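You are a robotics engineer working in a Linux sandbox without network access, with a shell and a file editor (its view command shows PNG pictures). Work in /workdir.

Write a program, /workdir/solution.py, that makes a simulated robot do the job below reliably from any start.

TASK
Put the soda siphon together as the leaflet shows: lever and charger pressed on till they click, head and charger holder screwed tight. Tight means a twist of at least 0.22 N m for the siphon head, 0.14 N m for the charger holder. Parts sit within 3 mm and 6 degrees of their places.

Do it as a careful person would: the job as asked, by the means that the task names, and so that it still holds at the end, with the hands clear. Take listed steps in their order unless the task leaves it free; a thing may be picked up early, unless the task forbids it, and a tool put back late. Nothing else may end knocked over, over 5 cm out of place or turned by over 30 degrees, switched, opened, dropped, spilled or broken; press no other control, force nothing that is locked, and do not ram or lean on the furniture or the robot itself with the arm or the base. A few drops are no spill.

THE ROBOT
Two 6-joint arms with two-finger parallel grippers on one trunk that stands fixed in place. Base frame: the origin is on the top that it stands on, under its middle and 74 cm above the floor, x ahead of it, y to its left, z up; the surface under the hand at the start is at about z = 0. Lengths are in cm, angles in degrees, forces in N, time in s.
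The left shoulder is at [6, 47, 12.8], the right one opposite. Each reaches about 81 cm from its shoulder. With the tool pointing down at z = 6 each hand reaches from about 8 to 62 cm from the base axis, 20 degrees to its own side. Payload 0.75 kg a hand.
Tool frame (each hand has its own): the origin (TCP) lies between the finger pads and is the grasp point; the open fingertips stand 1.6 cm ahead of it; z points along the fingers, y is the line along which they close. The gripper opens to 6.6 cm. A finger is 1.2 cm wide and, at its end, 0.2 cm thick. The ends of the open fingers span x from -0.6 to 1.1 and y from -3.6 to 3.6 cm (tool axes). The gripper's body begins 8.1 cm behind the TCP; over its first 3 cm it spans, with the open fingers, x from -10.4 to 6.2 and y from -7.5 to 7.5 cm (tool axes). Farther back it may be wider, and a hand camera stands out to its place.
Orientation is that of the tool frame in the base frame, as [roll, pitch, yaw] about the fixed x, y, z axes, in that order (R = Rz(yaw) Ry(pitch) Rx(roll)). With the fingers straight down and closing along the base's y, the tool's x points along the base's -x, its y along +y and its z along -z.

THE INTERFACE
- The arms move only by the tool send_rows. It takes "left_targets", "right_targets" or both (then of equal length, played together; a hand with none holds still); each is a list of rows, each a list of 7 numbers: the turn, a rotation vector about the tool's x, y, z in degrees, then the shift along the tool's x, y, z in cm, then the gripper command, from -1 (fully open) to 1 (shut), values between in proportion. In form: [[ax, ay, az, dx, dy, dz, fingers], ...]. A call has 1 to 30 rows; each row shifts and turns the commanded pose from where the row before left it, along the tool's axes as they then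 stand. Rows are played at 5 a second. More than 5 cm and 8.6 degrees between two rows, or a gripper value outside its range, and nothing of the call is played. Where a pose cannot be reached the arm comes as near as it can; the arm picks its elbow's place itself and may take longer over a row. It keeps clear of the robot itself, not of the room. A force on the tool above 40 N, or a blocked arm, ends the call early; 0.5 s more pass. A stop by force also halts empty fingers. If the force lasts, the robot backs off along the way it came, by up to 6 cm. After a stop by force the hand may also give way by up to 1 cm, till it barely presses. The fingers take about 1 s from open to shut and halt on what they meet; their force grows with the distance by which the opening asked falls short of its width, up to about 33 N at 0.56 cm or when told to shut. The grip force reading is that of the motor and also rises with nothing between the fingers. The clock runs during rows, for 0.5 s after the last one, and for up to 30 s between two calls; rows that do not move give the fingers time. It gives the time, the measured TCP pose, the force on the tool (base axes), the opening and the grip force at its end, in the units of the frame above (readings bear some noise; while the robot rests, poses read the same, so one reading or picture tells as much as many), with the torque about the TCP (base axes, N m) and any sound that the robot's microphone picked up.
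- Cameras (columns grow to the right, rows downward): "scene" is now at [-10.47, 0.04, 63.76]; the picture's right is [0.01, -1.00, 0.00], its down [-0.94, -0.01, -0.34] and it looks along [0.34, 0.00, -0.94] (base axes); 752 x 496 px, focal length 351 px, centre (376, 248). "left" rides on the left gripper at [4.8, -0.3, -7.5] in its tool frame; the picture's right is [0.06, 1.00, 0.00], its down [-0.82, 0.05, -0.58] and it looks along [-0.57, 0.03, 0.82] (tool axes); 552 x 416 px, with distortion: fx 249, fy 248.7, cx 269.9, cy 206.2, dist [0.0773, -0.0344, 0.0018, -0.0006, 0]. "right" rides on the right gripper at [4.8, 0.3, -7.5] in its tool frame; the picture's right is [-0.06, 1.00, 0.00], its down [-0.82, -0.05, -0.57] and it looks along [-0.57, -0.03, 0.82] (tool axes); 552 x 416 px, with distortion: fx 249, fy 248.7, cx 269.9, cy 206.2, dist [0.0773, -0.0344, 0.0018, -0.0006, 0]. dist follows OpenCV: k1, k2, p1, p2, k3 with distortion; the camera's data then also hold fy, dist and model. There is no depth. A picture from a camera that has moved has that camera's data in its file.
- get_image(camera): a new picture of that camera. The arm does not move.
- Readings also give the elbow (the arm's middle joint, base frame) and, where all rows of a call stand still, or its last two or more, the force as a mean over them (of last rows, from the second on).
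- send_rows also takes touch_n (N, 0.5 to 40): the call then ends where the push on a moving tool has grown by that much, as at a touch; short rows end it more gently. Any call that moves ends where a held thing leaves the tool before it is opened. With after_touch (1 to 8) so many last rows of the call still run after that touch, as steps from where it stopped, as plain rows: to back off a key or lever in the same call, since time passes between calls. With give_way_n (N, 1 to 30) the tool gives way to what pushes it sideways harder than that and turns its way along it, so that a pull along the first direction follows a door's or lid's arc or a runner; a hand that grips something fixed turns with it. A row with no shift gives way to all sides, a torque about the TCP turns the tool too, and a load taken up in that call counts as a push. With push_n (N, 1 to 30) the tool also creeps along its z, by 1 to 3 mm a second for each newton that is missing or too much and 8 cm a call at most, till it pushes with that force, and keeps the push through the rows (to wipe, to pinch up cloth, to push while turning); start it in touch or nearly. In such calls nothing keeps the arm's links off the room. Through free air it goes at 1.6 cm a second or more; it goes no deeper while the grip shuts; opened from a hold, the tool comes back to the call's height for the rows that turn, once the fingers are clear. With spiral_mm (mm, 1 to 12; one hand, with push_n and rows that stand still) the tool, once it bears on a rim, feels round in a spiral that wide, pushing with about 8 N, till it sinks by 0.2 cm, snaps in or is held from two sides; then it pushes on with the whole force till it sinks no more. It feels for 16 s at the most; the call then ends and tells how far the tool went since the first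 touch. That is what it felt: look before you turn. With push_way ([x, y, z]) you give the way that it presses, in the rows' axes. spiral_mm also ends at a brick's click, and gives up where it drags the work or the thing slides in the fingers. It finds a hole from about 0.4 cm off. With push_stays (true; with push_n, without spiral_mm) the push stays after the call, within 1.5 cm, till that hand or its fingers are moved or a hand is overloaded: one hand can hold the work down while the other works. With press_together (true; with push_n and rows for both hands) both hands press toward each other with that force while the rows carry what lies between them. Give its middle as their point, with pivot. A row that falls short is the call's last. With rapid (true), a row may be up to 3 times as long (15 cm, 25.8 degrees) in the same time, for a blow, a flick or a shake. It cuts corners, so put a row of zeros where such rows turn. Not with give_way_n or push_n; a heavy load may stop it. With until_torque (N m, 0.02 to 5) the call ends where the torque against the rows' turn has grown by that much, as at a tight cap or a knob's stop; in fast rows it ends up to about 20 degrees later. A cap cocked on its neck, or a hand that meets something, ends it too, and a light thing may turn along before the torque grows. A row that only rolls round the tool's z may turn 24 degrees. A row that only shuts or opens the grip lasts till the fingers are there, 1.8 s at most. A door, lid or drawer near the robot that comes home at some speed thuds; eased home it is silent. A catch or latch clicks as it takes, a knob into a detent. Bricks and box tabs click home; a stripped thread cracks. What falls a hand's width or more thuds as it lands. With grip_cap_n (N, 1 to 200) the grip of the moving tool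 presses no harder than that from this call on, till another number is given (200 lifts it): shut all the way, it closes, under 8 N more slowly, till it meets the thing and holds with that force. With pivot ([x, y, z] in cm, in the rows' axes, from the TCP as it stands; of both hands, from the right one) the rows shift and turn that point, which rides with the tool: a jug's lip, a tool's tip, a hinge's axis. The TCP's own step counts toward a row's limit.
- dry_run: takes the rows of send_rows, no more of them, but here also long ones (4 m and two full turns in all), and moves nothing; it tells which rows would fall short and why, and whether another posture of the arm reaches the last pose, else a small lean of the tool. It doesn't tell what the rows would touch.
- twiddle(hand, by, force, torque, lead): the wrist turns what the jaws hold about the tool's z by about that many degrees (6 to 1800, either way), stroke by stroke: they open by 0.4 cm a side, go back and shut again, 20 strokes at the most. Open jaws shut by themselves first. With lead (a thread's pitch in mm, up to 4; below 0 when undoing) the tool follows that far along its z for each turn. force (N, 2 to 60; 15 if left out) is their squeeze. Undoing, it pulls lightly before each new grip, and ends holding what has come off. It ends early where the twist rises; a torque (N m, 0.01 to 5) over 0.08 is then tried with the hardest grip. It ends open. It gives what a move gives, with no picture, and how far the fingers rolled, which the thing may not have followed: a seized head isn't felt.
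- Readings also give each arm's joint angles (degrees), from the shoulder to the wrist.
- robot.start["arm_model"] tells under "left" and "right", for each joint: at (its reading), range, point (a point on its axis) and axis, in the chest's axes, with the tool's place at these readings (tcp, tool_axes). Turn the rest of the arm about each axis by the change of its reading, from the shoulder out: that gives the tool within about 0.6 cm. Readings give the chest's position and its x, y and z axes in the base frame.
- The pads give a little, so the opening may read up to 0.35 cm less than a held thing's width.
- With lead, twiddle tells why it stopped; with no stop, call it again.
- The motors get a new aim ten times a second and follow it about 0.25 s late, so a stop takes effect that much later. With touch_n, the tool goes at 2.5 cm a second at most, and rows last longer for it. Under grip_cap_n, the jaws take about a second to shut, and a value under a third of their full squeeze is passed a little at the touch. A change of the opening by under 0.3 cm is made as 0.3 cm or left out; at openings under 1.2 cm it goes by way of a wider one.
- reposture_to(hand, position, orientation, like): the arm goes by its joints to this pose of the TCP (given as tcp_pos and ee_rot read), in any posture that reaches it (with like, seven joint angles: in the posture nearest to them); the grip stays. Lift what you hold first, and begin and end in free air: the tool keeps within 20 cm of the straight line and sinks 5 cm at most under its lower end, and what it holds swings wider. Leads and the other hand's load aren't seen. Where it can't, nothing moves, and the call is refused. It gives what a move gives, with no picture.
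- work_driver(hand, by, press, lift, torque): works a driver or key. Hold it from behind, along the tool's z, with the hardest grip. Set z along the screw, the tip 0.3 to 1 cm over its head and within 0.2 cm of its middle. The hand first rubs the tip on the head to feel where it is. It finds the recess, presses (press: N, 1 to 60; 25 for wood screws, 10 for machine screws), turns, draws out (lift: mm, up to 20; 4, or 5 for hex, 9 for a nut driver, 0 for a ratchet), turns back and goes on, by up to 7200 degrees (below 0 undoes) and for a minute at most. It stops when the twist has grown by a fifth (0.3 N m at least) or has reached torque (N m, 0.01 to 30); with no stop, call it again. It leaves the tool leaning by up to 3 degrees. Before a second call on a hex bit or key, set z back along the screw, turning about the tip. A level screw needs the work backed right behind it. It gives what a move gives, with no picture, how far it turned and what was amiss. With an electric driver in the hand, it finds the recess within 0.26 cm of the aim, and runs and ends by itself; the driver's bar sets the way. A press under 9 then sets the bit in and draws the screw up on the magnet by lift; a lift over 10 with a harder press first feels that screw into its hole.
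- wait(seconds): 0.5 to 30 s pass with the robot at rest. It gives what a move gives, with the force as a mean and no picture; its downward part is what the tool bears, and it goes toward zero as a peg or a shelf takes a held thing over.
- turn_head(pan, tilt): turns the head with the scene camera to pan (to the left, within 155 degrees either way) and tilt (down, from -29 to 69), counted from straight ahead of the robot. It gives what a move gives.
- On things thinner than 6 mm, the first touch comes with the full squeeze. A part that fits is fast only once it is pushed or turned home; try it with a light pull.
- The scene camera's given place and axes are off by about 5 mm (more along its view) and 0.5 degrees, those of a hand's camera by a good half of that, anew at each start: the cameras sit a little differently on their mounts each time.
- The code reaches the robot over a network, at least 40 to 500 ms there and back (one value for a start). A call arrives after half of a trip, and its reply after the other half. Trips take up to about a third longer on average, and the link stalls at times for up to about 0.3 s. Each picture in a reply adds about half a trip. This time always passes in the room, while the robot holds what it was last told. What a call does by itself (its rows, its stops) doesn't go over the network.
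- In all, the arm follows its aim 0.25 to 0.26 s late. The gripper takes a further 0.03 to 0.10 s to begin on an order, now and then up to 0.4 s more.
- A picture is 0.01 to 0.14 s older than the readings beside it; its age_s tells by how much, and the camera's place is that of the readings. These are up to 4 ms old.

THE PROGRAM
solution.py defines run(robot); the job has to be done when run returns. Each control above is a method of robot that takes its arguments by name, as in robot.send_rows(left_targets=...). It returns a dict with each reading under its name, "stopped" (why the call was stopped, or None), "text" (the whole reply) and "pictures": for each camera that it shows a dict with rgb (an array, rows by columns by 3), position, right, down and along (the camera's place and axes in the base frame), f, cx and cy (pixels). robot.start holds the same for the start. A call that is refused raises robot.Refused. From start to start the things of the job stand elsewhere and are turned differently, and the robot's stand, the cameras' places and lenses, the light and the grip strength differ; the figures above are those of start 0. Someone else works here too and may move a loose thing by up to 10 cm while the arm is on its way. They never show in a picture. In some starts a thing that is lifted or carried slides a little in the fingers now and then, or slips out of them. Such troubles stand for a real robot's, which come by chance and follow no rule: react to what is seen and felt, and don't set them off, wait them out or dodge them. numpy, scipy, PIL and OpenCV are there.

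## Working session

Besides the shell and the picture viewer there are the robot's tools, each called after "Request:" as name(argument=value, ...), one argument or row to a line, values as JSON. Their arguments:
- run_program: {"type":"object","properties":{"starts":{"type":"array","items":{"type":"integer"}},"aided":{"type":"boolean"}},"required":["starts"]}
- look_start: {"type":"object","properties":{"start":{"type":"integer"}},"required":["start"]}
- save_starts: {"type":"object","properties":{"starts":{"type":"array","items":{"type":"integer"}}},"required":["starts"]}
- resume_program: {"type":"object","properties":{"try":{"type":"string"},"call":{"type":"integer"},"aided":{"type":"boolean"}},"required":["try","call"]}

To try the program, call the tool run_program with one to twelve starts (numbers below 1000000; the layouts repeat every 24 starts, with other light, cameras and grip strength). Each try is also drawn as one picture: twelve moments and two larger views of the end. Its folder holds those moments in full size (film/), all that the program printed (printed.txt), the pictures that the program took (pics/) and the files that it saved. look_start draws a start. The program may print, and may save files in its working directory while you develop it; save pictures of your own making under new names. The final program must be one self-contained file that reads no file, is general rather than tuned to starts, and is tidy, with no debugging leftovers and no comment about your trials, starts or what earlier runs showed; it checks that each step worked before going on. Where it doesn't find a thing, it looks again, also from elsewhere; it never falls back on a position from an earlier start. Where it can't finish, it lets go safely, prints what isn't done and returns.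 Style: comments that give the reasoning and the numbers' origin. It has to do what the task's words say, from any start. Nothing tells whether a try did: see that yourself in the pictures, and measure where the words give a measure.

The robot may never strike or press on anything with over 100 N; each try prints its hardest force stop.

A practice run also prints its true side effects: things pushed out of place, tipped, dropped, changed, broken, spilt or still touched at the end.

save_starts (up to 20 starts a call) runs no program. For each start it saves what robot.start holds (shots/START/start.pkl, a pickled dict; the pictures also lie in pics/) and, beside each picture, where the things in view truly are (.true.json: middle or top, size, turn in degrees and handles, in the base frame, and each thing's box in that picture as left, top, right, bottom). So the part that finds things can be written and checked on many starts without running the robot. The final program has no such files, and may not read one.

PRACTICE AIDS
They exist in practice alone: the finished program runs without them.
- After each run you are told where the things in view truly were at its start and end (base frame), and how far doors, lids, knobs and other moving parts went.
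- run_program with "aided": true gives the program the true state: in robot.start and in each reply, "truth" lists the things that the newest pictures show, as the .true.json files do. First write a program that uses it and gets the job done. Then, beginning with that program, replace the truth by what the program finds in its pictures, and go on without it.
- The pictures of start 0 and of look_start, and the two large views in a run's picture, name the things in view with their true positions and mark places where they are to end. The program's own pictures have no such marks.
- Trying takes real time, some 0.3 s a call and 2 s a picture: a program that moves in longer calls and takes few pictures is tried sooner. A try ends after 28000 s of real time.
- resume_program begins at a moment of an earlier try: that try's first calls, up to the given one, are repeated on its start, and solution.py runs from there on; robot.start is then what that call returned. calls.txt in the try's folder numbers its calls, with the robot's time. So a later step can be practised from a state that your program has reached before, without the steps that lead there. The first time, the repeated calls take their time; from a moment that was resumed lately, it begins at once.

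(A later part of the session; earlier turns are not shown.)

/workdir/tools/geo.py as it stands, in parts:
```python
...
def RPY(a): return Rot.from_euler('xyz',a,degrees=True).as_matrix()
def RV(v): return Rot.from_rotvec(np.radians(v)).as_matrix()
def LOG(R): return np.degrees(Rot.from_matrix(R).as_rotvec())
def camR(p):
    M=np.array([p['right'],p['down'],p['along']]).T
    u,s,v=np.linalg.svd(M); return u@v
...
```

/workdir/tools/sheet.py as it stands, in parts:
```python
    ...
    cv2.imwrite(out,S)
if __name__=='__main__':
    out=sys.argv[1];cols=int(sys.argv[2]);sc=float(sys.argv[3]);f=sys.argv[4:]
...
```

```bash
cd /workdir; cat $(ls -d runs/* | tail -1)/printed.txt | cut -c1-900
```

```text
[ 0.01 -0.03 -0.01] [-0.02  0.09 -0.1 ]
[0.03 0.05 0.01] [0.01 0.   0.07]
move right [ 15 -15  25] err [ 0.14 -0.49 -0.2 ] [-0.87 -0.3  -0.6 ] F [-3.5, -12.4, -7.3] T [-0.39, 0.01, -0.03] w 6.6 stop None t 3.3 real 1.5 []
DRY [15, -15, 5] 4 {'stopped': None, 'text': 'every row is in reach', 'every row is in reach': '', 'pictures': {}}
DRY [2, -5, 2] 6 {'stopped': None, 'text': "right hand would fall short: row 5, 6 (row 5: the arm would meet the robot's body; short by 1.3 cm and 0.0 degrees; no clear posture reaches the last pose from here)", 'right hand would fall short': "row 5, 6 (row 5: the arm would meet the robot's body; short by 1.3 cm and 0.0 degrees; no clear posture reaches the last pose from here)", 'pictures': {}}
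DRY [15, 30, 20] 10 {'stopped': None, 'text': 'right hand would fall short: row 5, 6, 7, 8, 9, 10 (row 5: the arm is stretched; short by 2.7 cm and 0.0 degrees; no clear posture reaches the last pose from here)', 'right hand would fall short': 'row 5, 6, 7, 8, 9, 10 (row 5: the arm is stretched; short by 2.7 cm and 0.0 degrees; no clear posture reaches the last pose from here)', 'pictures': {}}
DRY [8, -38, 2] 7 {'stopped': None, 'text': "right hand would fall short: row 6, 7 (row 6: the arm would meet the robot's body; short by 0.7 cm and 0.0 degrees; no clear posture reaches the last pose from here)", 'right hand would fall short': "row 6, 7 (row 6: the arm would meet the robot's body; short by 0.7 cm and 0.0 degrees; no clear posture reaches the last pose from here)", 'pictures': {}}
wait1 err [ 0.09 -0.31 -0.19] [-0.78 -0.35 -0.4 ] q [74.3 -5.2 92.2 -0.5 93.7 14.6] F [-2.3, -9.7, -3.8] [-0.29, 0.03, -0.05] t 6.1
wait3 err [ 0.1  -0.23 -0.14] [-0.65 -0.32 -0.4 ] q [74.3 -5.1 92.  -0.5 93.6 14.6] F [-1.8, -7.6, -2.6] [-0.23, -0.02, -0.01] t 9.9
up err [ 0.11 -0.19 -0.31] [-0.56 -0.37 -0.3 ] q [74.4 -5.1 91.9 -0.5 93.6 14.6] F [-3.9, -12.9, -8.7] [0.19, -0.12, 0.01] t 10.8
up err [ 0.06 -0.13 -0.25] [-0.47 -0.42 -0.2 ] q [74.4 -5.  91.4 -0.5 94.  14.6] F [-2.5, -13.4, -9.6] [0.3, -0.16, -0.04] t 11.8
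up err [ 0.07 -0.06 -0.31] [-0.47 -0.42 -0.2 ] q [74.4 -4.8 90.9 -0.5 94.3 14.6] F [-3.8, -12.8, -9.6] [0.3, -0.18, 0.02] t 12.8
up err [ 0.05 -0.11 -0.39] [-0.65 -0.32 -0.2 ] q [74.4 -4.8 90.6 -0.5 94.8 14.6] F [-3.7, -11.7, -9.4] [0.33, -0.16, -0.04] t 13.7
up err [ 0.04 -0.15 -0.54] [-0.78 -0.35 -0.2 ] q [74.4 -4.8 90.5 -0.5 95.  14.6] F [-3.2, -10.7, -9.0] [0.33, -0.18, 0.0] t 14.7
up err [ 0.04 -0.21 -0.58] [-0.87 -0.3  -0.2 ] q [74.4 -4.8 90.2 -0.5 95.3 14.6] F [-3.2, -11.3, -9.4] [0.33, -0.13, -0.01] t 15.6
up err [ 0.04 -0.2  -0.66] [-0.87 -0.3  -0.2 ] q [74.4 -4.8 90.  -0.5 95.6 14.6] F [-3.0, -11.2, -10.0] [0.32, -0.14, -0.04] t 16.6
up err [ 0.   -0.15 -0.49] [-0.65 -0.32 -0.2 ] q [74.5 -4.8 89.3 -0.5 96.1 14.6] F [-3.5, -12.3, -9.7] [0.3, -0.13, -0.01] t 17.5
down err [ 0.   -0.14 -0.26] [-0.65 -0.32 -0.2 ] q [74.5 -4.8 89.2 -0.5 96.1 14.6] F [-2.1, -6.2, -4.3] [-0.21, 0.0, -0.04] t 18.5
down err [ 0.02 -0.07 -0.08] [-0.34 -0.38 -0.1 ] q [74.5 -4.8 89.2 -0.5 95.9 14.6] F [-0.3, -1.7, 2.5] [-0.34, 0.06, -0.03] t 19.4
down err [0.05 0.04 0.05] [-0.16 -0.48 -0.1 ] q [74.5 -4.7 89.3 -0.5 95.5 14.6] F [-0.3, 3.8, 7.2] [-0.3, 0.04, -0.04] t 20.4
down err [0.08 0.07 0.1 ] [-0.16 -0.48 -0.1 ] q [74.4 -4.7 89.6 -0.5 95.1 14.5] F [0.7, 3.3, 7.7] [-0.36, 0.03, -0.04] t 21.4
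down err [0.12 0.08 0.08] [-0.16 -0.48 -0.1 ] q [74.4 -4.7 90.  -0.5 94.8 14.5] F [1.1, 3.7, 7.2] [-0.33, 0.04, -0.02] t 22.3
down err [ 0.08  0.06 -0.03] [-0.25 -0.43 -0.1 ] q [74.4 -4.7 90.6 -0.5 94.4 14.5] F [0.8, 5.7, 8.5] [-0.33, 0.07, -0.05] t 23.2
down err [0.09 0.11 0.02] [-0.25 -0.43 -0.1 ] q [74.4 -4.7 90.9 -0.5 94.  14.5] F [1.7, 4.4, 8.1] [-0.36, 0.07, 0.01] t 24.2
down err [0.08 0.09 0.03] [-0.25 -0.43 -0.1 ] q [74.5 -4.7 91.2 -0.5 93.7 14.5] F [2.2, 4.7, 6.6] [-0.34, 0.05, 0.0] t 25.1
x+ err [-0.1   0.11 -0.01] [-0.25 -0.43 -0.1 ] q [74.4 -4.7 91.3 -0.5 93.5 14.5] F [-0.2, 3.7, 7.0] [-0.37, 0.07, -0.05] t 26.1
x+ err [-0.13  0.08 -0.04] [-0.25 -0.43 -0.1 ] q [74.2 -4.7 91.3 -0.5 93.5 14.2] F [-0.7, 0.1, 3.1] [-0.15, -0.02, -0.03] t 27.1
x+ err [-0.12 -0.01 -0.02] [-0.25 -0.43 -0.2 ] q [73.8 -4.7 91.3 -0.5 93.5 13.9] F [-1.8, -2.0, -1.0] [0.13, -0.11, -0.01] t 28.1
x+ err [-0.11 -0.05 -0.04] [-0.34 -0.38 -0.1 ] q [73.4 -4.7 91.3 -0.5 93.5 13.5] F [-0.8, -1.5, 0.5] [0.05, -0.11, -0.07] t 29.1
x+ err [-0.05 -0.15 -0.07] [-0.34 -0.38 -0.1 ] q [73.  -4.6 91.3 -0.5 93.5 13. ] F [-3.0, -6.3, -2.8] [0.08, -0.08, -0.01] t 30.0
x+ err [-0.17 -0.12 -0.08] [-0.34 -0.38 -0.1 ] q [72.8 -4.6 91.3 -0.5 93.5 12.9] F [-4.2, -9.7, -5.6] [0.05, -0.11, -0.02] t 31.0
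x- err [ 0.08 -0.12 -0.08] [-0.34 -0.38 -0.1 ] q [72.7 -4.5 91.3 -0.5 93.5 12.8] F [-0.3, -3.1, 0.3] [-0.05, -0.06, 0.0] t 31.9
x- err [ 0.16 -0.08 -0.1 ] [-0.34 -0.38 -0.1 ] q [72.9 -4.5 91.3 -0.5 93.5 12.9] F [-0.2, -1.7, 1.7] [-0.05, -0.02, 0.04] t 33.0
x- err [ 0.18 -0.05 -0.1 ] [-0.42 -0.33 -0.1 ] q [73.3 -4.5 91.3 -0.5 93.5 13.3] F [2.3, 2.4, 3.4] [-0.12, 0.01, 0.0] t 34.0
x- err [ 0.21  0.02 -0.14] [-0.42 -0.33 -0.1 ] q [73.6 -4.5 91.3 -0.5 93.5 13.6] F [1.8, 3.0, 5.0] [-0.17, 0.01, 0.03] t 35.0
x- err [ 0.21  0.05 -0.13] [-0.42 -0.33 -0.1 ] q [73.9 -4.5 91.4 -0.5 93.5 14. ] F [2.7, 3.3, 5.3] [-0.15, 0.0, 0.03] t 35.9
x- err [ 0.19  0.1  -0.18] [-0.56 -0.37 -0.1 ] q [74.3 -4.5 91.5 -0.5 93.5 14.3] F [3.4, 7.7, 6.5] [-0.26, 0.06, 0.02] t 36.9
y+ err [ 0.15 -0.1  -0.2 ] [-0.56 -0.37 -0.1 ] q [74.3 -4.5 91.5 -0.4 93.5 14.4] F [-0.6, -3.0, -0.1] [-0.07, 0.0, -0.01] t 37.9
y+ err [ 0.1  -0.23 -0.25] [-0.65 -0.32 -0.1 ] q [74.5 -4.4 91.4 -0.4 93.5 14.5] F [-4.4, -13.2, -9.1] [0.02, -0.02, 0.02] t 38.9
y+ err [ 0.06 -0.26 -0.22] [-0.51 -0.28 -0.1 ] q [74.6 -4.1 91.1 -0.4 93.5 14.6] F [-2.6, -14.1, -8.6] [0.14, -0.02, 0.05] t 39.8
y+ err [ 0.03 -0.35 -0.28] [-0.65 -0.32 -0.1 ] q [74.7 -3.9 90.9 -0.4 93.5 14.7] F [-2.6, -13.1, -8.2] [0.03, -0.03, 0.02] t 40.8
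y+ err [ 0.07 -0.4  -0.34] [-0.65 -0.32 -0.1 ] q [74.8 -3.5 90.6 -0.4 93.5 14.8] F [-3.0, -12.4, -8.1] [0.01, -0.01, 0.03] t 41.8
y+ err [ 0.04 -0.34 -0.31] [-0.56 -0.37 -0.1 ] q [74.9 -3.2 90.1 -0.4 93.5 14.9] F [-2.6, -13.3, -8.6] [0.17, -0.08, -0.01] t 42.7
y- err [ 0.04 -0.12 -0.31] [-0.56 -0.37 -0.1 ] q [74.9 -3.1 90.1 -0.4 93.5 14.9] F [-0.6, -3.1, 0.2] [-0.09, 0.02, -0.04] t 43.7
y- err [ 0.04  0.07 -0.32] [-0.56 -0.37 -0.1 ] q [74.9 -3.1 90.1 -0.4 93.5 14.9] F [1.5, 5.6, 5.7] [-0.18, 0.0, 0.04] t 44.6
y- err [ 0.03  0.21 -0.41] [-0.73 -0.27 -0.1 ] q [74.9 -3.1 90.3 -0.4 93.5 14.9] F [1.4, 8.2, 7.1] [-0.27, 0.03, -0.01] t 45.6
y- err [ 0.09  0.31 -0.57] [-1.04 -0.21 -0.1 ] q [74.8 -3.1 90.6 -0.5 93.5 14.8] F [2.2, 9.6, 7.0] [-0.14, 0.1, 0.0] t 46.7
y- err [ 0.13  0.4  -0.68] [-1.28 -0.41 -0.09] q [74.8 -3.2 90.9 -0.7 93.5 14.8] F [3.4, 13.2, 5.8] [0.0, 0.06, -0.01] t 47.7
y- err [ 0.1   0.45 -0.9 ] [-1.76 -0.25 -0.19] q [74.7 -3.2 91.4 -0.7 93.5 14.8] F [3.9, 15.4, 6.0] [-0.14, 0.11, 0.0] t 48.7
dither[0, 0, 1] err [ 0.13  0.17 -0.91] [-1.9  -0.29 -0.08] q [74.6 -3.6 91.8 -0.7 93.6 14.6] F [1.6, 2.6, -3.9] [0.27, -0.03, -0.04] t 53.4
dither[1, 0, 0] err [ 0.04  0.11 -0.9 ] [-1.81 -0.34 -0.09] q [74.7 -3.8 92.  -0.8 93.5 14.8] F [-0.4, 3.0, -2.8] [0.02, 0.04, -0.04] t 58.2
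dither[0, 1, 0] err [ 0.09  0.05 -0.59] [-1.42 -0.45 -0.09] q [74.6 -4.1 91.8 -0.8 93.6 14.6] F [-0.6, -0.8, -2.7] [0.03, 0.02, 0.01] t 62.9
fast down err [ 0.16  0.22 -0.06] [-0.88 -0.53  0.  ] q [74.6 -4.1 96.5 -0.8 88.4 14.6] F [1.3, 7.4, 5.3] [-0.26, 0.08, -0.01] t 63.9
still err [ 0.16  0.2  -0.21] [-0.88 -0.53  0.  ] q [74.6 -4.1 96.8 -0.8 88.1 14.6] F [1.7, 7.5, 6.1] [-0.33, 0.15, 0.04] t 65.2
fast up err [-0.04  0.04 -0.99] [-1.5  -0.4  -0.09] q [74.8 -4.1 92.6 -0.8 93.  14.8] F [-1.6, -5.8, -8.7] [0.31, -0.05, 0.01] t 66.1
still err [-0.04  0.04 -0.82] [-1.5  -0.4  -0.09] q [74.8 -4.2 92.3 -0.8 93.2 14.8] F [-0.7, -6.2, -8.5] [0.34, -0.04, 0.05] t 67.5
slow down err [ 0.01  0.15 -0.43] [-1.11 -0.52  0.01] q [74.8 -4.2 97.3 -0.8 87.9 14.8] F [2.4, 9.6, 6.3] [-0.32, 0.08, -0.03] t 70.2
still err [ 0.01  0.14 -0.48] [-1.11 -0.52  0.01] q [74.8 -4.2 97.4 -0.8 87.8 14.8] F [2.1, 8.5, 5.7] [-0.32, 0.12, 0.02] t 71.6
slow up err [ 0.01  0.05 -0.82] [-1.42 -0.45 -0.09] q [74.7 -4.2 92.3 -0.8 93.1 14.8] F [-2.2, -8.3, -9.4] [0.31, -0.06, -0.04] t 74.3
still err [ 0.03  0.06 -0.77] [-1.33 -0.5  -0.09] q [74.7 -4.2 92.2 -0.8 93.2 14.8] F [-2.8, -6.4, -8.1] [0.31, -0.07, -0.02] t 75.7
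time: 75.7
left_tcp_pos: [28.57, 42.41, 34.27]
left_ee_rot: [179.9, -0.5, 179.9]
left_force: [-0.3, 0.3, -0.3]
left_mean force: [-0.25, 0.07, -0.03]
left_torque: [0.01, -0.01, -0.02]
left_gripper_width: 6.6
left_grasp_force: 0.1
left_joint angles: [11.5, -19.9, 0.0, 88.0, 0.0, 112.5, 11.4]
left_elbow: [1.5, 47.9, 43.0]
right_tcp_pos: [15.03, -14.94, 24.23]
right_ee_rot: [-178.9, -0.9, -120.1]
right_force: [-2.8, -6.4, -8.1]
right_mean force: [-2.51, -6.85, -8.86]
right_torque: [0.31, -0.07, -0.02]
right_gripper_width: 6.6
right_grasp_force: 0.1
right_joint angles: [74.7, -4.2, 0.0, 92.2, -0.8, 93.2, 14.8]
right_elbow: [7.0, -43.4, 43.19]
right joints allow a turn about the tool's z of: [160.0, -190.0]
chest position: [0.0, 0.01, 12.79]
chest axes: [[1.0, 0.0, 0.0], [0.0, 1.0, 0.0], [0.0, 0.0, 1.0]]
head pan, tilt: [-6.5, 66.1]
dict_keys(['stopped', 'text', 'time', 'left_tcp_pos', 'left_ee_rot', 'left_force', 'left_mean force', 'left_torque', 'left_gripper_width', 'left_grasp_force', 'left_joint angles', 'left_elbow', 'right_tcp_pos', 'right_ee_rot', 'right_force', 'right_mean force', 'right_torque', 'right_gripper_width', 'right_grasp_force', 'right_joint angles', 'right_elbow', "right joints allow a turn about the tool's z of", 'chest position', 'chest axes', 'head pan, tilt', 'pictures'])
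0 3.3 0.0 77.0
0.5 1.6 0.0 78.5
0.8 0.6 0.1 80.1
1 0.0 26.0 81.7
-1 6.55 0.1 83.9
time: 85.6
left_tcp_pos: [28.57, 42.41, 34.27]
left_ee_rot: [179.9, -0.5, 179.9]
left_force: [-0.1, 0.3, 0.7]
left_torque: [-0.04, 0.03, 0.03]
left_gripper_width: 6.6
left_grasp_force: 0.1
left_joint angles: [11.5, -19.9, 0.0, 88.0, 0.0, 112.5, 11.4]
left_elbow: [1.5, 47.9, 43.0]
right_tcp_pos: [15.11, -14.97, 24.45]
right_ee_rot: [-179.0, -0.9, -120.1]
right_force: [0.2, -0.2, 0.7]
right_torque: [-0.29, 0.12, 0.04]
right_gripper_width: 6.55
right_grasp_force: 0.0
right_joint angles: [74.6, -4.3, 0.0, 91.8, -0.8, 93.6, 14.6]
right_elbow: [7.0, -43.4, 43.19]
chest position: [0.0, 0.01, 12.79]
chest axes: [[1.0, 0.0, 0.0], [0.0, 1.0, 0.0], [0.0, 0.0, 1.0]]
head pan, tilt: [0.0, 68.7] dict_keys([])
```

```bash
cd /workdir; cat >> tools/geo.py <<'E'
def fk(q,side,jac=False):
    s=1 if side=='left' else -1
    ax=[];pt=[]
    R=np.eye(3);p=np.array([6,47.*s,12.8])
    for k,(a,l) in enumerate((([0,0,-s],[0,0,0]),([0,1,0],[6,0,30]),([0,1,0],[0,0,30]),([0,0,-s],[0,0,0]),([0,1,0],[0,0,0]),([0,0,-s],[0,0,20]))):
        ax.append(R@a);pt.append(p);R=R@RV(np.array(a)*q[k]);p=p+R@np.array(l,float)
    if jac: return p,R,np.array([np.r_[np.cross(a,p-o),a] for a,o in zip(ax,pt)]).T
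    return p,R
def ik(p,R,side,q):
    q=np.array(q,float)
    for i in range(20):
        a,A,J=fk(q,side,True); e=np.r_[p-a,np.radians(LOG(R@A.T))]
        q+=np.degrees(np.linalg.solve(J,e))
        if abs(e).max()<1e-6: break
    return q
DOWN=np.diag([-1.,1,-1])
def down(yaw=0,pitch=0): return RV([0,0,yaw])@RV([0,-pitch,0])@DOWN
E
python3 - <<'E'
import sys,re
sys.path.insert(0,'tools')
from geo import *
p=np.array([15,-15,25.]);R=down(60)
D={'up':[0,0,.2],'down':[0,0,-.2],'x+':[.2,0,0],'x-':[-.2,0,0],'y+':[0,.2,0],'y-':[0,-.2,0],'fast down':[0,0,-3],'slow down':[0,0,-3],'fast up':[0,0,3],'slow up':[0,0,3]}
for l in open('runs/006_start3/printed.txt'):
    m=re.match(r'(.*) err \[(.*)\] \[(.*)\] q \[(.*)\] F \[(.*)\] \[(.*)\] t (.*)',l)
    if not m: continue
    p=p+D.get(m[1],0)
    f=lambda s:np.array(s.replace(',',' ').split(),float)
    q=f(m[4]);qc=ik(p,R,'right',q);_,_,J=fk(q,'right',True);J[:3]/=100
    print(m[1].ljust(10)[:10],m[7],'q',q[:3],'q-qc',(q-qc).round(1),'tau',(J.T@np.r_[f(m[5]),f(m[6])]))
E
```

```text
wait1      6.1 q [74.3 -5.2 92.2] q-qc [ 0.  -0.1  0.5 -0.5  0.3  0.3] tau [-0.2   0.35  3.25 -0.13  2.27  0.05]
wait3      9.9 q [74.3 -5.1 92. ] q-qc [ 0.   0.   0.3 -0.5  0.2  0.3] tau [-0.13  0.14  2.42 -0.14  1.77  0.01]
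up         10.8 q [74.4 -5.1 91.9] q-qc [ 0.1  0.   0.6 -0.5 -0.2  0.3] tau [ 0.08  1.04  4.85  0.01  2.47 -0.01]
up         11.8 q [74.4 -5.  91.4] q-qc [ 0.1  0.1  0.5 -0.5 -0.2  0.3] tau [-0.46  1.18  4.99 -0.3   2.37  0.04]
up         12.8 q [74.4 -4.8 90.9] q-qc [ 0.1  0.2  0.4 -0.5 -0.3  0.3] tau [ 0.07  1.19  4.92 -0.03  2.32 -0.02]
up         13.7 q [74.4 -4.8 90.6] q-qc [ 0.1  0.2  0.5 -0.5 -0.2  0.3] tau [0.08 1.21 4.61 0.03 2.07 0.04]
up         14.7 q [74.4 -4.8 90.5] q-qc [ 0.1  0.2  0.9 -0.5 -0.3  0.3] tau [ 0.05  1.2   4.29 -0.03  1.84  0.  ]
up         15.6 q [74.4 -4.8 90.2] q-qc [ 0.1  0.1  1.  -0.5 -0.4  0.3] tau [-0.02  1.26  4.5  -0.01  1.97  0.01]
up         16.6 q [74.4 -4.8 90. ] q-qc [ 0.1  0.1  1.2 -0.5 -0.5  0.3] tau [-0.1   1.47  4.64 -0.06  1.95  0.04]
up         17.5 q [74.5 -4.8 89.3] q-qc [ 0.2  0.1  0.9 -0.5 -0.4  0.3] tau [-0.    1.19  4.74 -0.01  2.21  0.01]
down       18.5 q [74.5 -4.8 89.2] q-qc [ 0.2  0.1  0.4 -0.5 -0.   0.3] tau [0.07 0.76 2.59 0.02 1.5  0.04]
down       19.4 q [74.5 -4.8 89.2] q-qc [ 0.2  0.1 -0.  -0.5  0.2  0.3] tau [-0.09 -0.72 -0.11 -0.07  0.69  0.03]
down       20.4 q [74.5 -4.7 89.3] q-qc [ 0.2  0.3 -0.3 -0.5  0.2  0.3] tau [ 0.4  -1.63 -2.46  0.2  -0.41  0.04]
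down       21.4 q [74.4 -4.7 89.6] q-qc [ 0.1  0.3 -0.5 -0.5  0.1  0.2] tau [ 0.04 -1.78 -2.53 -0.04 -0.32  0.04]
down       22.3 q [74.4 -4.7 90. ] q-qc [ 0.1  0.3 -0.5 -0.5  0.2  0.2] tau [-0.03 -1.58 -2.5  -0.08 -0.44  0.02]
down       23.2 q [74.4 -4.7 90.6] q-qc [ 0.1  0.4 -0.3 -0.5  0.2  0.2] tau [ 0.21 -1.78 -3.22  0.11 -0.79  0.05]
down       24.2 q [74.4 -4.7 90.9] q-qc [ 0.1  0.4 -0.4 -0.5  0.2  0.2] tau [-0.13 -1.76 -2.9  -0.13 -0.57 -0.01]
down       25.1 q [74.5 -4.7 91.2] q-qc [ 0.2  0.4 -0.5 -0.5  0.3  0.2] tau [-0.28 -1.24 -2.56 -0.23 -0.68 -0.  ]
x+         26.1 q [74.4 -4.7 91.3] q-qc [ 0.4  0.3 -0.3 -0.5  0.1  0.5] tau [ 0.35 -1.54 -2.36  0.19 -0.32  0.05]
x+         27.1 q [74.2 -4.7 91.3] q-qc [ 0.6  0.2 -0.2 -0.5  0.1  0.6] tau [ 0.2  -0.91 -0.77  0.07  0.16  0.03]
x+         28.1 q [73.8 -4.7 91.3] q-qc [ 0.5  0.1 -0.1 -0.5  0.1  0.6] tau [ 0.38 -0.12  0.59  0.17  0.33  0.01]
x+         29.1 q [73.4 -4.7 91.3] q-qc [ 0.4  0.   0.1 -0.5  0.   0.5] tau [ 0.04 -0.45  0.07 -0.03  0.25  0.07]
x+         30.0 q [73.  -4.6 91.3] q-qc [ 0.4 -0.   0.2 -0.5  0.   0.4] tau [0.32 0.   2.   0.16 1.28 0.01]
x+         31.0 q [72.8 -4.6 91.3] q-qc [ 0.5 -0.1  0.3 -0.5  0.   0.6] tau [0.34 0.52 3.51 0.15 2.02 0.02]
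x-         31.9 q [72.7 -4.5 91.3] q-qc [ 0.1  0.1  0.2 -0.5  0.   0.2] tau [-0.22 -0.44  0.5  -0.2   0.64  0.  ]
x-         33.0 q [72.9 -4.5 91.3] q-qc [-0.1  0.2  0.1 -0.5  0.  -0.1] tau [-0.07 -0.73 -0.16 -0.1   0.38 -0.04]
x-         34.0 q [73.3 -4.5 91.3] q-qc [-0.   0.3 -0.1 -0.5  0.1 -0. ] tau [-0.5  -0.66 -1.44 -0.33 -0.47 -0.  ]
x-         35.0 q [73.6 -4.5 91.3] q-qc [-0.   0.4 -0.2 -0.5  0.1 -0. ] tau [-0.26 -1.1  -1.95 -0.22 -0.51 -0.03]
x-         35.9 q [73.9 -4.5 91.4] q-qc [-0.1  0.5 -0.2 -0.5  0.1  0. ] tau [-0.52 -1.16 -2.16 -0.38 -0.63 -0.03]
x-         36.9 q [74.3 -4.5 91.5] q-qc [ 0.   0.6 -0.2 -0.5  0.1  0. ] tau [-0.36 -0.91 -3.21 -0.26 -1.39 -0.02]
y+         37.9 q [74.3 -4.5 91.5] q-qc [-0.1  0.3  0.2 -0.4  0.   0. ] tau [-0.09 -0.26  0.66 -0.07  0.68  0.01]
y+         38.9 q [74.5 -4.4 91.4] q-qc [ 0.  -0.   0.5 -0.4  0.   0. ] tau [ 0.24  1.36  5.25  0.14  2.74 -0.02]
y+         39.8 q [74.6 -4.1 91.1] q-qc [ 0.  -0.1  0.6 -0.4 -0.   0. ] tau [-0.39  1.05  5.05 -0.22  2.7  -0.05]
y+         40.8 q [74.7 -3.9 90.9] q-qc [ 0.  -0.2  0.8 -0.4 -0.1  0. ] tau [-0.32  1.14  4.86 -0.2   2.61 -0.02]
y+         41.8 q [74.8 -3.5 90.6] q-qc [ 0.1 -0.2  0.9 -0.4 -0.1  0.1] tau [-0.11  1.23  4.75 -0.07  2.52 -0.03]
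y+         42.7 q [74.9 -3.2 90.1] q-qc [ 0.1 -0.3  0.9 -0.4 -0.2  0.1] tau [-0.35  1.14  4.86 -0.21  2.51  0.01]
y-         43.7 q [74.9 -3.1 90.1] q-qc [ 0.2  0.2  0.4 -0.4 -0.1  0.2] tau [-0.12 -0.35  0.61 -0.05  0.72  0.04]
y-         44.6 q [74.9 -3.1 90.1] q-qc [ 0.2  0.6  0.  -0.4 -0.1  0.2] tau [ 0.05 -1.09 -2.59 -0.05 -0.98 -0.04]
y-         45.6 q [74.9 -3.1 90.3] q-qc [ 0.3  0.9 -0.2 -0.4 -0.   0.3] tau [ 0.27 -1.18 -3.38  0.11 -1.37  0.01]
y-         46.7 q [74.8 -3.1 90.6] q-qc [ 0.3  1.3 -0.3 -0.5  0.   0.3] tau [ 0.15 -1.08 -3.75  0.13 -1.78 -0.  ]
y-         47.7 q [74.8 -3.2 90.9] q-qc [ 0.4  1.6 -0.4 -0.7  0.   0.4] tau [ 0.08 -0.38 -4.26  0.08 -2.69  0.01]
y-         48.7 q [74.7 -3.2 91.4] q-qc [ 0.4  1.9 -0.3 -0.7  0.1  0.5] tau [ 0.14 -0.07 -4.62  0.12 -2.98 -0.  ]
dither[0,  53.4 q [74.6 -3.6 91.8] q-qc [ 0.3  1.5  0.1 -0.7  0.2  0.3] tau [-0.32  1.37  0.32 -0.12 -0.88  0.04]
dither[1,  58.2 q [74.7 -3.8 92. ] q-qc [ 0.4  1.3  0.3 -0.8  0.1  0.5] tau [ 0.36  1.24  0.28  0.29 -0.58  0.04]
dither[0,  62.9 q [74.6 -4.1 91.8] q-qc [ 0.3  1.   0.1 -0.8  0.2  0.3] tau [ 0.13  0.77  0.95  0.11  0.15 -0.01]
fast down  63.9 q [74.6 -4.1 96.5] q-qc [ 0.3  1.1 -1.  -0.8  0.7  0.3] tau [ 0.25 -0.82 -2.89  0.14 -1.21  0.01]
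still      65.2 q [74.6 -4.1 96.8] q-qc [ 0.3  1.1 -0.7 -0.8  0.4  0.3] tau [ 0.18 -1.   -3.1   0.11 -1.16 -0.05]
fast up    66.1 q [74.8 -4.1 92.6] q-qc [ 0.5  1.   0.9 -0.8 -0.4  0.5] tau [ 0.    1.91  3.41  0.06  0.85 -0.01]
still      67.5 q [74.8 -4.2 92.3] q-qc [ 0.5  0.9  0.6 -0.8 -0.2  0.5] tau [-0.28  1.79  3.34 -0.11  0.86 -0.05]
slow down  70.2 q [74.8 -4.2 97.3] q-qc [ 0.5  1.  -0.2 -0.8  0.2  0.5] tau [ 0.06 -0.91 -3.67  0.02 -1.63  0.03]
still      71.6 q [74.8 -4.2 97.4] q-qc [ 0.5  1.  -0.1 -0.8  0.1  0.5] tau [ 0.11 -0.8  -3.24  0.05 -1.39 -0.03]
slow up    74.3 q [74.7 -4.2 92.3] q-qc [ 0.4  0.9  0.6 -0.8 -0.3  0.5] tau [-0.09  1.84  4.1   0.03  1.36  0.04]
still      75.7 q [74.7 -4.2 92.2] q-qc [ 0.4  0.9  0.5 -0.8 -0.2  0.5] tau [0.3  1.6  3.39 0.24 1.03 0.02]
```

```bash
cd /workdir; cat > exp/rec.py <<'E'
class Rec:
    """development wrapper: keeps every call and reply"""
    def __init__(s,robot): s._r=robot; s.start=robot.start; s.Refused=robot.Refused; s.calls=[('start',{},robot.start)]
    def __getattr__(s,n):
        f=getattr(s._r,n)
        def g(**k):
            r=f(**k); s.calls.append((n,k,r)); return r
        return g
    def dump(s):
        import pickle; pickle.dump(s.calls,open('calls.pkl','wb'))
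E
cat tools/geo.py exp/rec.py > exp/b2.py; cat >> exp/b2.py <<'E'
def q6(r,h): return np.array(r[h+'_joint angles'])[[0,1,3,4,5,6]]
LO=np.array([-175,-104,2,-175,-105,-175]);HI=np.array([175,70,178,175,126,175])
class Bot:
    def __init__(s,robot):
        s.r=robot; s.last=robot.start
        s.cmd={h:s.pose(h) for h in('left','right')}; s.g={'left':-1,'right':-1}
    def pose(s,h): return np.array(s.last[h+'_tcp_pos'],float),RPY(s.last[h+'_ee_rot'])
    def rows(s,h,poses):
        p0,R0=s.cmd[h];out=[]
        for p,R in poses:
            out.append([*map(float,LOG(R0.T@R)),*map(float,R0.T@(p-p0)),s.g[h]]);p0,R0=p,R
        return out
    def line(s,h,p,R,step=4,astep=8):
        p0,R0=s.cmd[h];p=np.array(p,float);w=LOG(R0.T@R)
        n=int(max(1,np.ceil(np.linalg.norm(p-p0)/step),np.ceil(np.linalg.norm(w)/astep)))
        return [(p0+(p-p0)*k/n,R0@RV(w*k/n)) for k in range(1,n+1)]
    def ok(s,h,poses):
        q=q6(s.last,h)
        for p,R in poses:
            try: q2=ik(p,R,h,q)
            except Exception: return False
            if np.abs(fk(q2,h)[0]-p).max()>.01 or (q2<LO+5).any() or (q2>HI-5).any() or abs(q2-q).max()>16 or q2[2]<20: return False
            q=q2
        if len(poses)>30: return False
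        return s.r.dry_run(**{h+'_targets':s.rows(h,poses)})['text'].startswith('every')
    def play(s,h,poses,**kw):
        for i in range(0,len(poses),30):
            s.last=s.r.send_rows(**{h+'_targets':s.rows(h,poses[i:i+30])},**kw); s.cmd[h]=poses[i:i+30][-1]
            if s.last['stopped']: print(s.last['stopped'])
    def move(s,h,p,R,**kw): s.play(h,s.line(h,p,R),**kw)
E
cat exp/b2.py > solution.py; cat >> solution.py <<'E'
def run(robot):
    robot=Rec(robot); b=Bot(robot); rng=np.random.default_rng(1)
    for h,s in(('left',1),('right',-1)): b.move(h,[15,s*30,30],down(-s*45))
    for h,s in(('left',1),('right',-1)): b.move(h,[32,s*50,30],down(0))
    for pan,tilt in((0,69),(0,45),(40,55),(-40,55),(0,69)):
        b.last=robot.turn_head(pan=pan,tilt=tilt); robot.get_image(camera='scene')
    for h,s in(('left',1),('right',-1)):
        b.move(h,[15,s*30,28],down(-s*45)); n=0
        for k in range(600):
            p=np.array([rng.uniform(2,24),s*rng.uniform(0,34),rng.uniform(21,29)])
            pitch=rng.choice([0,0,0,25,45,70])
            rad=np.degrees(np.arctan2(p[1]-47*s,p[0]-6))
            R=RV([0,0,rad+rng.uniform(-25,25)])@down(0,pitch)@RV([0,0,s*rng.uniform(-130,50)*(1 if pitch<30 else .4)])
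            P=b.line(h,p,R)
            if not b.ok(h,P): continue
            b.play(h,P); b.last=robot.wait(seconds=.5); robot.get_image(camera=h); n+=1
            if n==26: break
        for k in range(50):
            P=b.line(h,[16,s*12,22],down(-s*30))
            if b.ok(h,P): break
        b.play(h,P)
        for d in([0,0,0],[1.5,0,0],[-1.5,0,0],[0,2,0],[0,-2,0],[0,0,2],[0,0,-2]):
            b.move(h,b.cmd[h][0]+d,b.cmd[h][1]); b.last=robot.wait(seconds=.5); robot.get_image(camera=h)
        for d in([5,0,0],[-5,0,0],[0,5,0],[0,-5,0],[0,0,5],[0,0,-5]):
            b.move(h,b.cmd[h][0],RV(d)@b.cmd[h][1]); b.last=robot.wait(seconds=.5); robot.get_image(camera=h)
        b.move(h,[15,s*30,30],down(-s*45)); b.move(h,[32,s*50,30],down(0))
    robot.dump()
E
```

```text
(no output)
```

Request:
run_program(
  starts=[21,11,13],
  aided=true,
)

```text
start 21: the program ran to its end; ended at 359 s after 310 calls; force stops 0; side effects: none; picture: runs/007_start21/film.png
truly, at the start (base frame, cm): soda siphon bottle middle [15.2, -6.6, 7.7], turned -155.0 degrees; neck tube middle [11.4, 18.2, 2.4], turned 126.0 degrees; dip tube middle [24.9, 22.5, 8.2], turned -82.0 degrees; gasket middle [-0.7, 33.9, 0.4], turned 48.0 degrees; siphon head middle [4.3, -23.7, 2.8], turned -143.0 degrees; siphon lever middle [25.6, -7.5, 0.9], turned -160.0 degrees; soda charger middle [10.4, 33.9, 0.9], turned -20.0 degrees; charger holder middle [10.5, 9.7, 1.4], turned 17.0 degrees; leaflet middle [42.5, 5.9, 13.3], turned -92.0 degrees; drying block middle [24.9, 22.5, 1.5], turned -82.0 degrees; leaflet middle [65.1, 6.0, 13.3], turned 90.0 degrees
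truly, at the end (base frame, cm): soda siphon bottle middle [15.2, -6.6, 7.7], turned -155.0 degrees; neck tube middle [11.4, 18.2, 2.4], turned 126.0 degrees; dip tube middle [24.9, 22.5, 8.2], turned -82.0 degrees; gasket middle [-0.7, 33.9, 0.4], turned 48.0 degrees; siphon head middle [4.3, -23.7, 2.8], turned -143.0 degrees; siphon lever middle [25.6, -7.5, 0.9], turned -160.0 degrees; soda charger middle [10.4, 33.9, 0.9], turned -20.0 degrees; charger holder middle [10.5, 9.7, 1.4], turned 17.0 degrees; drying block middle [24.9, 22.5, 1.5], turned -82.0 degrees

start 11: the program ran to its end; ended at 294 s after 310 calls; force stops 0; side effects: none; picture: runs/007_start11/film.png
truly, at the start (base frame, cm): soda siphon bottle middle [21.8, 2.5, 7.7], turned 109.0 degrees; neck tube middle [28.8, 29.8, 2.4], turned 21.0 degrees; dip tube middle [15.9, 17.7, 8.2], turned -89.0 degrees; gasket middle [26.7, 13.5, 0.4], turned -166.0 degrees; siphon head middle [21.5, -20.5, 2.8], turned -31.0 degrees; siphon lever middle [26.8, -9.2, 0.9], turned 83.0 degrees; soda charger middle [6.7, 23.2, 0.9], turned -178.0 degrees; charger holder middle [16.6, -9.1, 1.4], turned 178.0 degrees; leaflet middle [42.8, -2.2, 13.3], turned -87.0 degrees; drying block middle [15.9, 17.7, 1.5], turned -89.0 degrees; leaflet middle [65.1, -4.0, 13.3], turned 90.0 degrees
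truly, at the end (base frame, cm): soda siphon bottle middle [21.8, 2.5, 7.7], turned 109.0 degrees; neck tube middle [28.8, 29.8, 2.4], turned 21.0 degrees; dip tube middle [15.9, 17.7, 8.2], turned -89.0 degrees; gasket middle [26.7, 13.5, 0.4], turned -166.0 degrees; siphon head middle [21.5, -20.5, 2.8], turned -31.0 degrees; siphon lever middle [26.8, -9.2, 0.9], turned 83.0 degrees; soda charger middle [6.7, 23.2, 0.9], turned -178.0 degrees; charger holder middle [16.6, -9.1, 1.4], turned 178.0 degrees

start 13: the program ran to its end; ended at 299 s after 310 calls; force stops 0; side effects: none; picture: runs/007_start13/film.png
truly, at the start (base frame, cm): soda siphon bottle middle [12.0, 3.6, 7.7], turned -117.0 degrees; neck tube middle [3.6, 27.0, 2.4], turned 149.0 degrees; dip tube middle [20.7, 24.2, 8.2], turned -83.0 degrees; gasket middle [19.1, -7.1, 0.4], turned -10.0 degrees; siphon head middle [15.3, -21.8, 2.8], turned 134.0 degrees; siphon lever middle [4.9, -10.9, 0.9], turned -5.0 degrees; soda charger middle [9.0, -10.7, 0.9], turned -86.0 degrees; charger holder middle [3.5, -25.7, 1.4], turned -10.0 degrees; leaflet middle [42.7, -0.3, 13.3], turned -94.0 degrees; drying block middle [20.7, 24.2, 1.5], turned -83.0 degrees; leaflet middle [65.1, -4.0, 13.3], turned 90.0 degrees
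truly, at the end (base frame, cm): soda siphon bottle middle [12.0, 3.6, 7.7], turned -117.0 degrees; neck tube middle [3.6, 27.0, 2.4], turned 149.0 degrees; dip tube middle [20.7, 24.2, 8.2], turned -83.0 degrees; gasket middle [19.1, -7.1, 0.4], turned -10.0 degrees; siphon head middle [15.3, -21.8, 2.8], turned 134.0 degrees; siphon lever middle [4.9, -10.9, 0.9], turned -5.0 degrees; soda charger middle [9.0, -10.7, 0.9], turned -86.0 degrees; charger holder middle [3.5, -25.7, 1.4], turned -10.0 degrees; drying block middle [20.7, 24.2, 1.5], turned -83.0 degrees
```

```bash
ls /workdir/runs
```

```text
002_start1
004_start0
005_start3
006_start3
007_start11
007_start13
007_start21
```

```bash
cd /workdir; cat > tools/ba.py <<'E'
import sys,pickle,time
sys.path.insert(0,'tools')
from geo import *
from scipy.sparse import lil_matrix,coo_matrix
from scipy.sparse.linalg import spsolve
import scipy.sparse as sp
def load(run):
    C=pickle.load(open(f'runs/{run}/calls.pkl','rb'));V=[];last=C[0][2]
    for n,k,r in C:
        if 'time' in r: last=r
        if n=='get_image': V.append(dict(cam=k['camera'],p=r['pictures'][k['camera']],st=last))
    return C,V
def undist(p,uv):
    K=np.array([[p['f'],0,p['cx']],[0,p.get('fy',p['f']),p['cy']],[0,0,1]])
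    return cv2.undistortPointsIter(uv.reshape(-1,1,2).astype(float),K,np.array(p.get('dist',np.zeros(5)),float),None,None,(3,30,1e-9)).reshape(-1,2)
def feats(V):
    sift=cv2.SIFT_create(2500,contrastThreshold=0.012,enable_precise_upscale=True)
    masks={}
    for c in('left','right'):
        g=np.percentile([v['p']['rgb'].max(2) for v in V if v['cam']==c],75,axis=0)
        masks[c]=255-cv2.dilate((g<90).astype(np.uint8)*255,np.ones((13,13)))
    for v in V:
        g=cv2.cvtColor(v['p']['rgb'],cv2.COLOR_RGB2GRAY)
        k,d=sift.detectAndCompute(g,masks.get(v['cam']))
        v['uv']=np.array([x.pt for x in k]);d/=d.sum(1,keepdims=True)+1e-6;v['d']=np.sqrt(d);v['xy']=undist(v['p'],v['uv'])
        v['R']=camR(v['p']);v['t']=np.array(v['p']['position'])
        b=np.c_[v['xy'],np.ones(len(k))];v['b']=b/np.linalg.norm(b,axis=1,keepdims=True)
def match(V,tol):
    E=[]
    for i,a in enumerate(V):
        for j in range(i):
            b=V[j];S=a['d']@b['d'].T
            m=S.argmax(1);s1=S.max(1);back=S.argmax(0);S[np.arange(len(m)),m]=0;s2=S.max(1)
            ok=(back[m]==np.arange(len(m)))&(np.sqrt(np.maximum(2-2*s1,0))<.8*np.sqrt(2-2*s2))
            I=np.where(ok)[0];J=m[ok]
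            u=a['b'][I]@a['R'].T;w=b['b'][J]@b['R'].T;t=a['t']-b['t']
            if np.linalg.norm(t)>4:
                n=np.cross(t,u);n/=np.linalg.norm(n,axis=1,keepdims=True);k=abs((n*w).sum(1))<tol
            else: k=(u*w).sum(1)>np.cos(.3)
            I,J=I[k],J[k]
            if len(I)<14: continue
            M,inl=cv2.findEssentialMat(a['xy'][I],b['xy'][J],np.eye(3),cv2.USAC_MAGSAC,.999,1/250)
            if inl is None or inl.sum()<12: continue
            k=inl.ravel()>0;E+=[((i,x),(j,y)) for x,y in zip(I[k],J[k])]
    par={}
    def f(x):
        while par.setdefault(x,x)!=x: par[x]=par[par[x]];x=par[x]
        return x
    for a,b in E: par[f(a)]=f(b)
    T={}
    for x in list(par): T.setdefault(f(x),[]).append(x)
    return [t for t in T.values() if len(t)>=3 and len({i for i,_ in t})==len(t)]
def tri(V,t):
    A=np.zeros((3,3));y=np.zeros(3)
    for i,k in t:
        u=V[i]['R']@V[i]['b'][k];M=np.eye(3)-np.outer(u,u);A+=M;y+=M@V[i]['t']
    return np.linalg.solve(A+1e-9*np.eye(3),y),np.linalg.eigvalsh(A)[0]
def skew(v):
    S=np.zeros(v.shape+(3,));S[...,0,1]=-v[...,2];S[...,0,2]=v[...,1];S[...,1,2]=-v[...,0];return S-np.swapaxes(S,-1,-2)
def ba(V,T,scales,gate):
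    X=[];ci=[];pi=[];ob=[];TT=[]
    for t in T:
        x,ev=tri(V,t)
        if ev<.004: continue
        cs=[(V[i]['R']@V[i]['b'][k])@(x-V[i]['t'])/np.linalg.norm(x-V[i]['t']) for i,k in t]
        if np.median(cs)<np.cos(gate) or min(cs)<.9 or min(np.linalg.norm(x-V[i]['t']) for i,k in t)<10: continue
        for i,k in t: ci.append(i);pi.append(len(X));ob.append(V[i]['xy'][k])
        X.append(x);TT.append(t)
    X=np.array(X);ci=np.array(ci);pi=np.array(pi);ob=np.array(ob);n=len(V)
    R=np.array([v['R'] for v in V]);t=np.array([v['t'] for v in V])
    R0=np.array([camR(v['p']) for v in V]);t0=np.array([v['p']['position'] for v in V])
    for sc in scales:
        d=X[pi]-t[ci];Q=np.einsum('nji,nj->ni',R[ci],d);Q[:,2]=np.maximum(Q[:,2],1);r=(Q[:,:2]/Q[:,2:]-ob)*250
        e=np.linalg.norm(r,axis=1);w=np.sqrt(1/(1+(e/sc)**2))
        P=np.zeros((len(ci),2,3));P[:,0,0]=P[:,1,1]=1/Q[:,2];P[:,:,2]=-Q[:,:2]/Q[:,2:]**2;P*=250*w[:,None,None]
        A=P@np.swapaxes(R[ci],1,2);Jc=np.concatenate([A@skew(d),-A],2)
        rows=np.repeat(np.arange(2*len(ci)),9);cols=np.concatenate([ci[:,None]*6+np.arange(6),n*6+pi[:,None]*3+np.arange(3)],1).repeat(2,0).ravel()
        J=coo_matrix((np.concatenate([Jc,A],2).ravel(),(rows,cols)),shape=(2*len(ci),6*n+3*len(X))).tocsr()
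        H=(J.T@J).tocsr();g=J.T@(r*w[:,None]).ravel()
        pw=np.tile(np.r_[[1/.07**2]*3,[1/1.**2]*3],n)*.1
        pr=np.c_[Rot.from_matrix(R@np.swapaxes(R0,1,2)).as_rotvec(),t-t0].ravel()
        Hcc=H[:6*n,:6*n].toarray()+np.diag(pw);g[:6*n]+=pw*pr;Hcp=H[:6*n,6*n:]
        B=np.zeros((len(X),3,3));np.add.at(B,pi,np.swapaxes(A,1,2)@A);B+=1e-4*np.eye(3)
        Bi=sp.bsr_matrix((np.linalg.inv(B),np.arange(len(X)),np.arange(len(X)+1))).tocsr()
        dc=-np.linalg.solve(Hcc-(Hcp@Bi@Hcp.T).toarray(),g[:6*n]-Hcp@(Bi@g[6*n:]));dp=-Bi@(g[6*n:]+Hcp.T@dc)
        dc=dc.reshape(n,6);R=Rot.from_rotvec(dc[:,:3]).as_matrix()@R;t=t+dc[:,3:];X=X+dp.reshape(-1,3)
    for i,v in enumerate(V): v['R']=R[i];v['t']=t[i];v['n']=int(((ci==i)&(e<1.2)).sum())
    print('pts',len(X),'obs',len(e),'med',np.median(e),'inl',(e<1.5).mean())
    cnt=np.bincount(pi,e<1.2);return X,cnt
if __name__=='__main__':
    run=sys.argv[1];C,V=load(run);feats(V)
    T=match(V,.15);ba(V,T,[20,20,10,10,5,5,3,2,2,1,1],.12)
    T=match(V,.02);ba(V,T,[5,3,2,1,1,1,1],.05);X,cnt=ba(V,T,[2,1,1,1,.7,.7,.7],.01)
    print([v['n'] for v in V])
    for v in V:
        for k in('uv','d','xy','b'): del v[k]
    pickle.dump((V,X,cnt,C[0][2]['truth']),open(f'runs/{run}/ba.pkl','wb'))
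E
time python3 tools/ba.py 007_start21;python3 tools/ba.py 007_start11;python3 tools/ba.py 007_start13
```

```text
pts 1079 obs 6621 med 0.3751239662664168 inl 0.8352212656698383
pts 1109 obs 7242 med 0.3357581598688272 inl 0.8733775200220933
pts 1025 obs 6725 med 0.2845260065825947 inl 0.9002230483271375
[136, 125, 120, 137, 131, 90, 84, 17, 123, 81, 88, 47, 56, 51, 83, 62, 9, 44, 91, 102, 49, 58, 43, 81, 57, 0, 61, 32, 59, 66, 74, 114, 110, 109, 101, 108, 117, 110, 101, 116, 88, 104, 114, 121, 71, 44, 53, 0, 26, 24, 22, 87, 50, 6, 85, 46, 41, 62, 67, 73, 65, 41, 40, 49, 40, 48, 66, 67, 67, 25, 61, 69, 68, 68, 66, 82, 71, 72, 92, 57, 72, 65, 75]
pts 1151 obs 8108 med 0.33149098021248624 inl 0.8618648248643315
pts 1230 obs 9328 med 0.30459590690484317 inl 0.8946183533447685
pts 1166 obs 8783 med 0.2716245208854 inl 0.9143800523739042
[118, 127, 134, 128, 121, 85, 95, 34, 113, 115, 81, 47, 73, 67, 81, 91, 18, 46, 84, 97, 41, 86, 44, 88, 77, 13, 99, 57, 80, 56, 71, 112, 94, 121, 99, 123, 137, 119, 121, 105, 95, 109, 105, 96, 66, 78, 101, 40, 69, 82, 57, 110, 80, 23, 138, 68, 29, 135, 116, 96, 111, 36, 120, 90, 125, 137, 135, 97, 75, 42, 128, 128, 125, 127, 126, 130, 117, 111, 128, 126, 131, 135, 134]
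pts 1028 obs 6880 med 0.3571773616774115 inl 0.8563953488372092
pts 1147 obs 8258 med 0.3169750683693385 inl 0.8895616372002906
pts 1063 obs 7694 med 0.28086439447396894 inl 0.906550558877047
[189, 129, 130, 123, 175, 83, 67, 23, 111, 88, 94, 65, 58, 95, 101, 108, 10, 65, 98, 103, 79, 74, 82, 98, 64, 70, 62, 68, 52, 100, 87, 115, 109, 132, 124, 135, 128, 134, 120, 116, 103, 105, 114, 126, 55, 64, 0, 38, 52, 25, 91, 83, 18, 78, 38, 24, 87, 57, 67, 69, 22, 89, 60, 88, 94, 62, 70, 64, 19, 36, 84, 72, 84, 81, 64, 83, 78, 66, 79, 80, 75, 85, 71]
real	0m36.965s
user	1m7.524s
sys	0m0.708s
```

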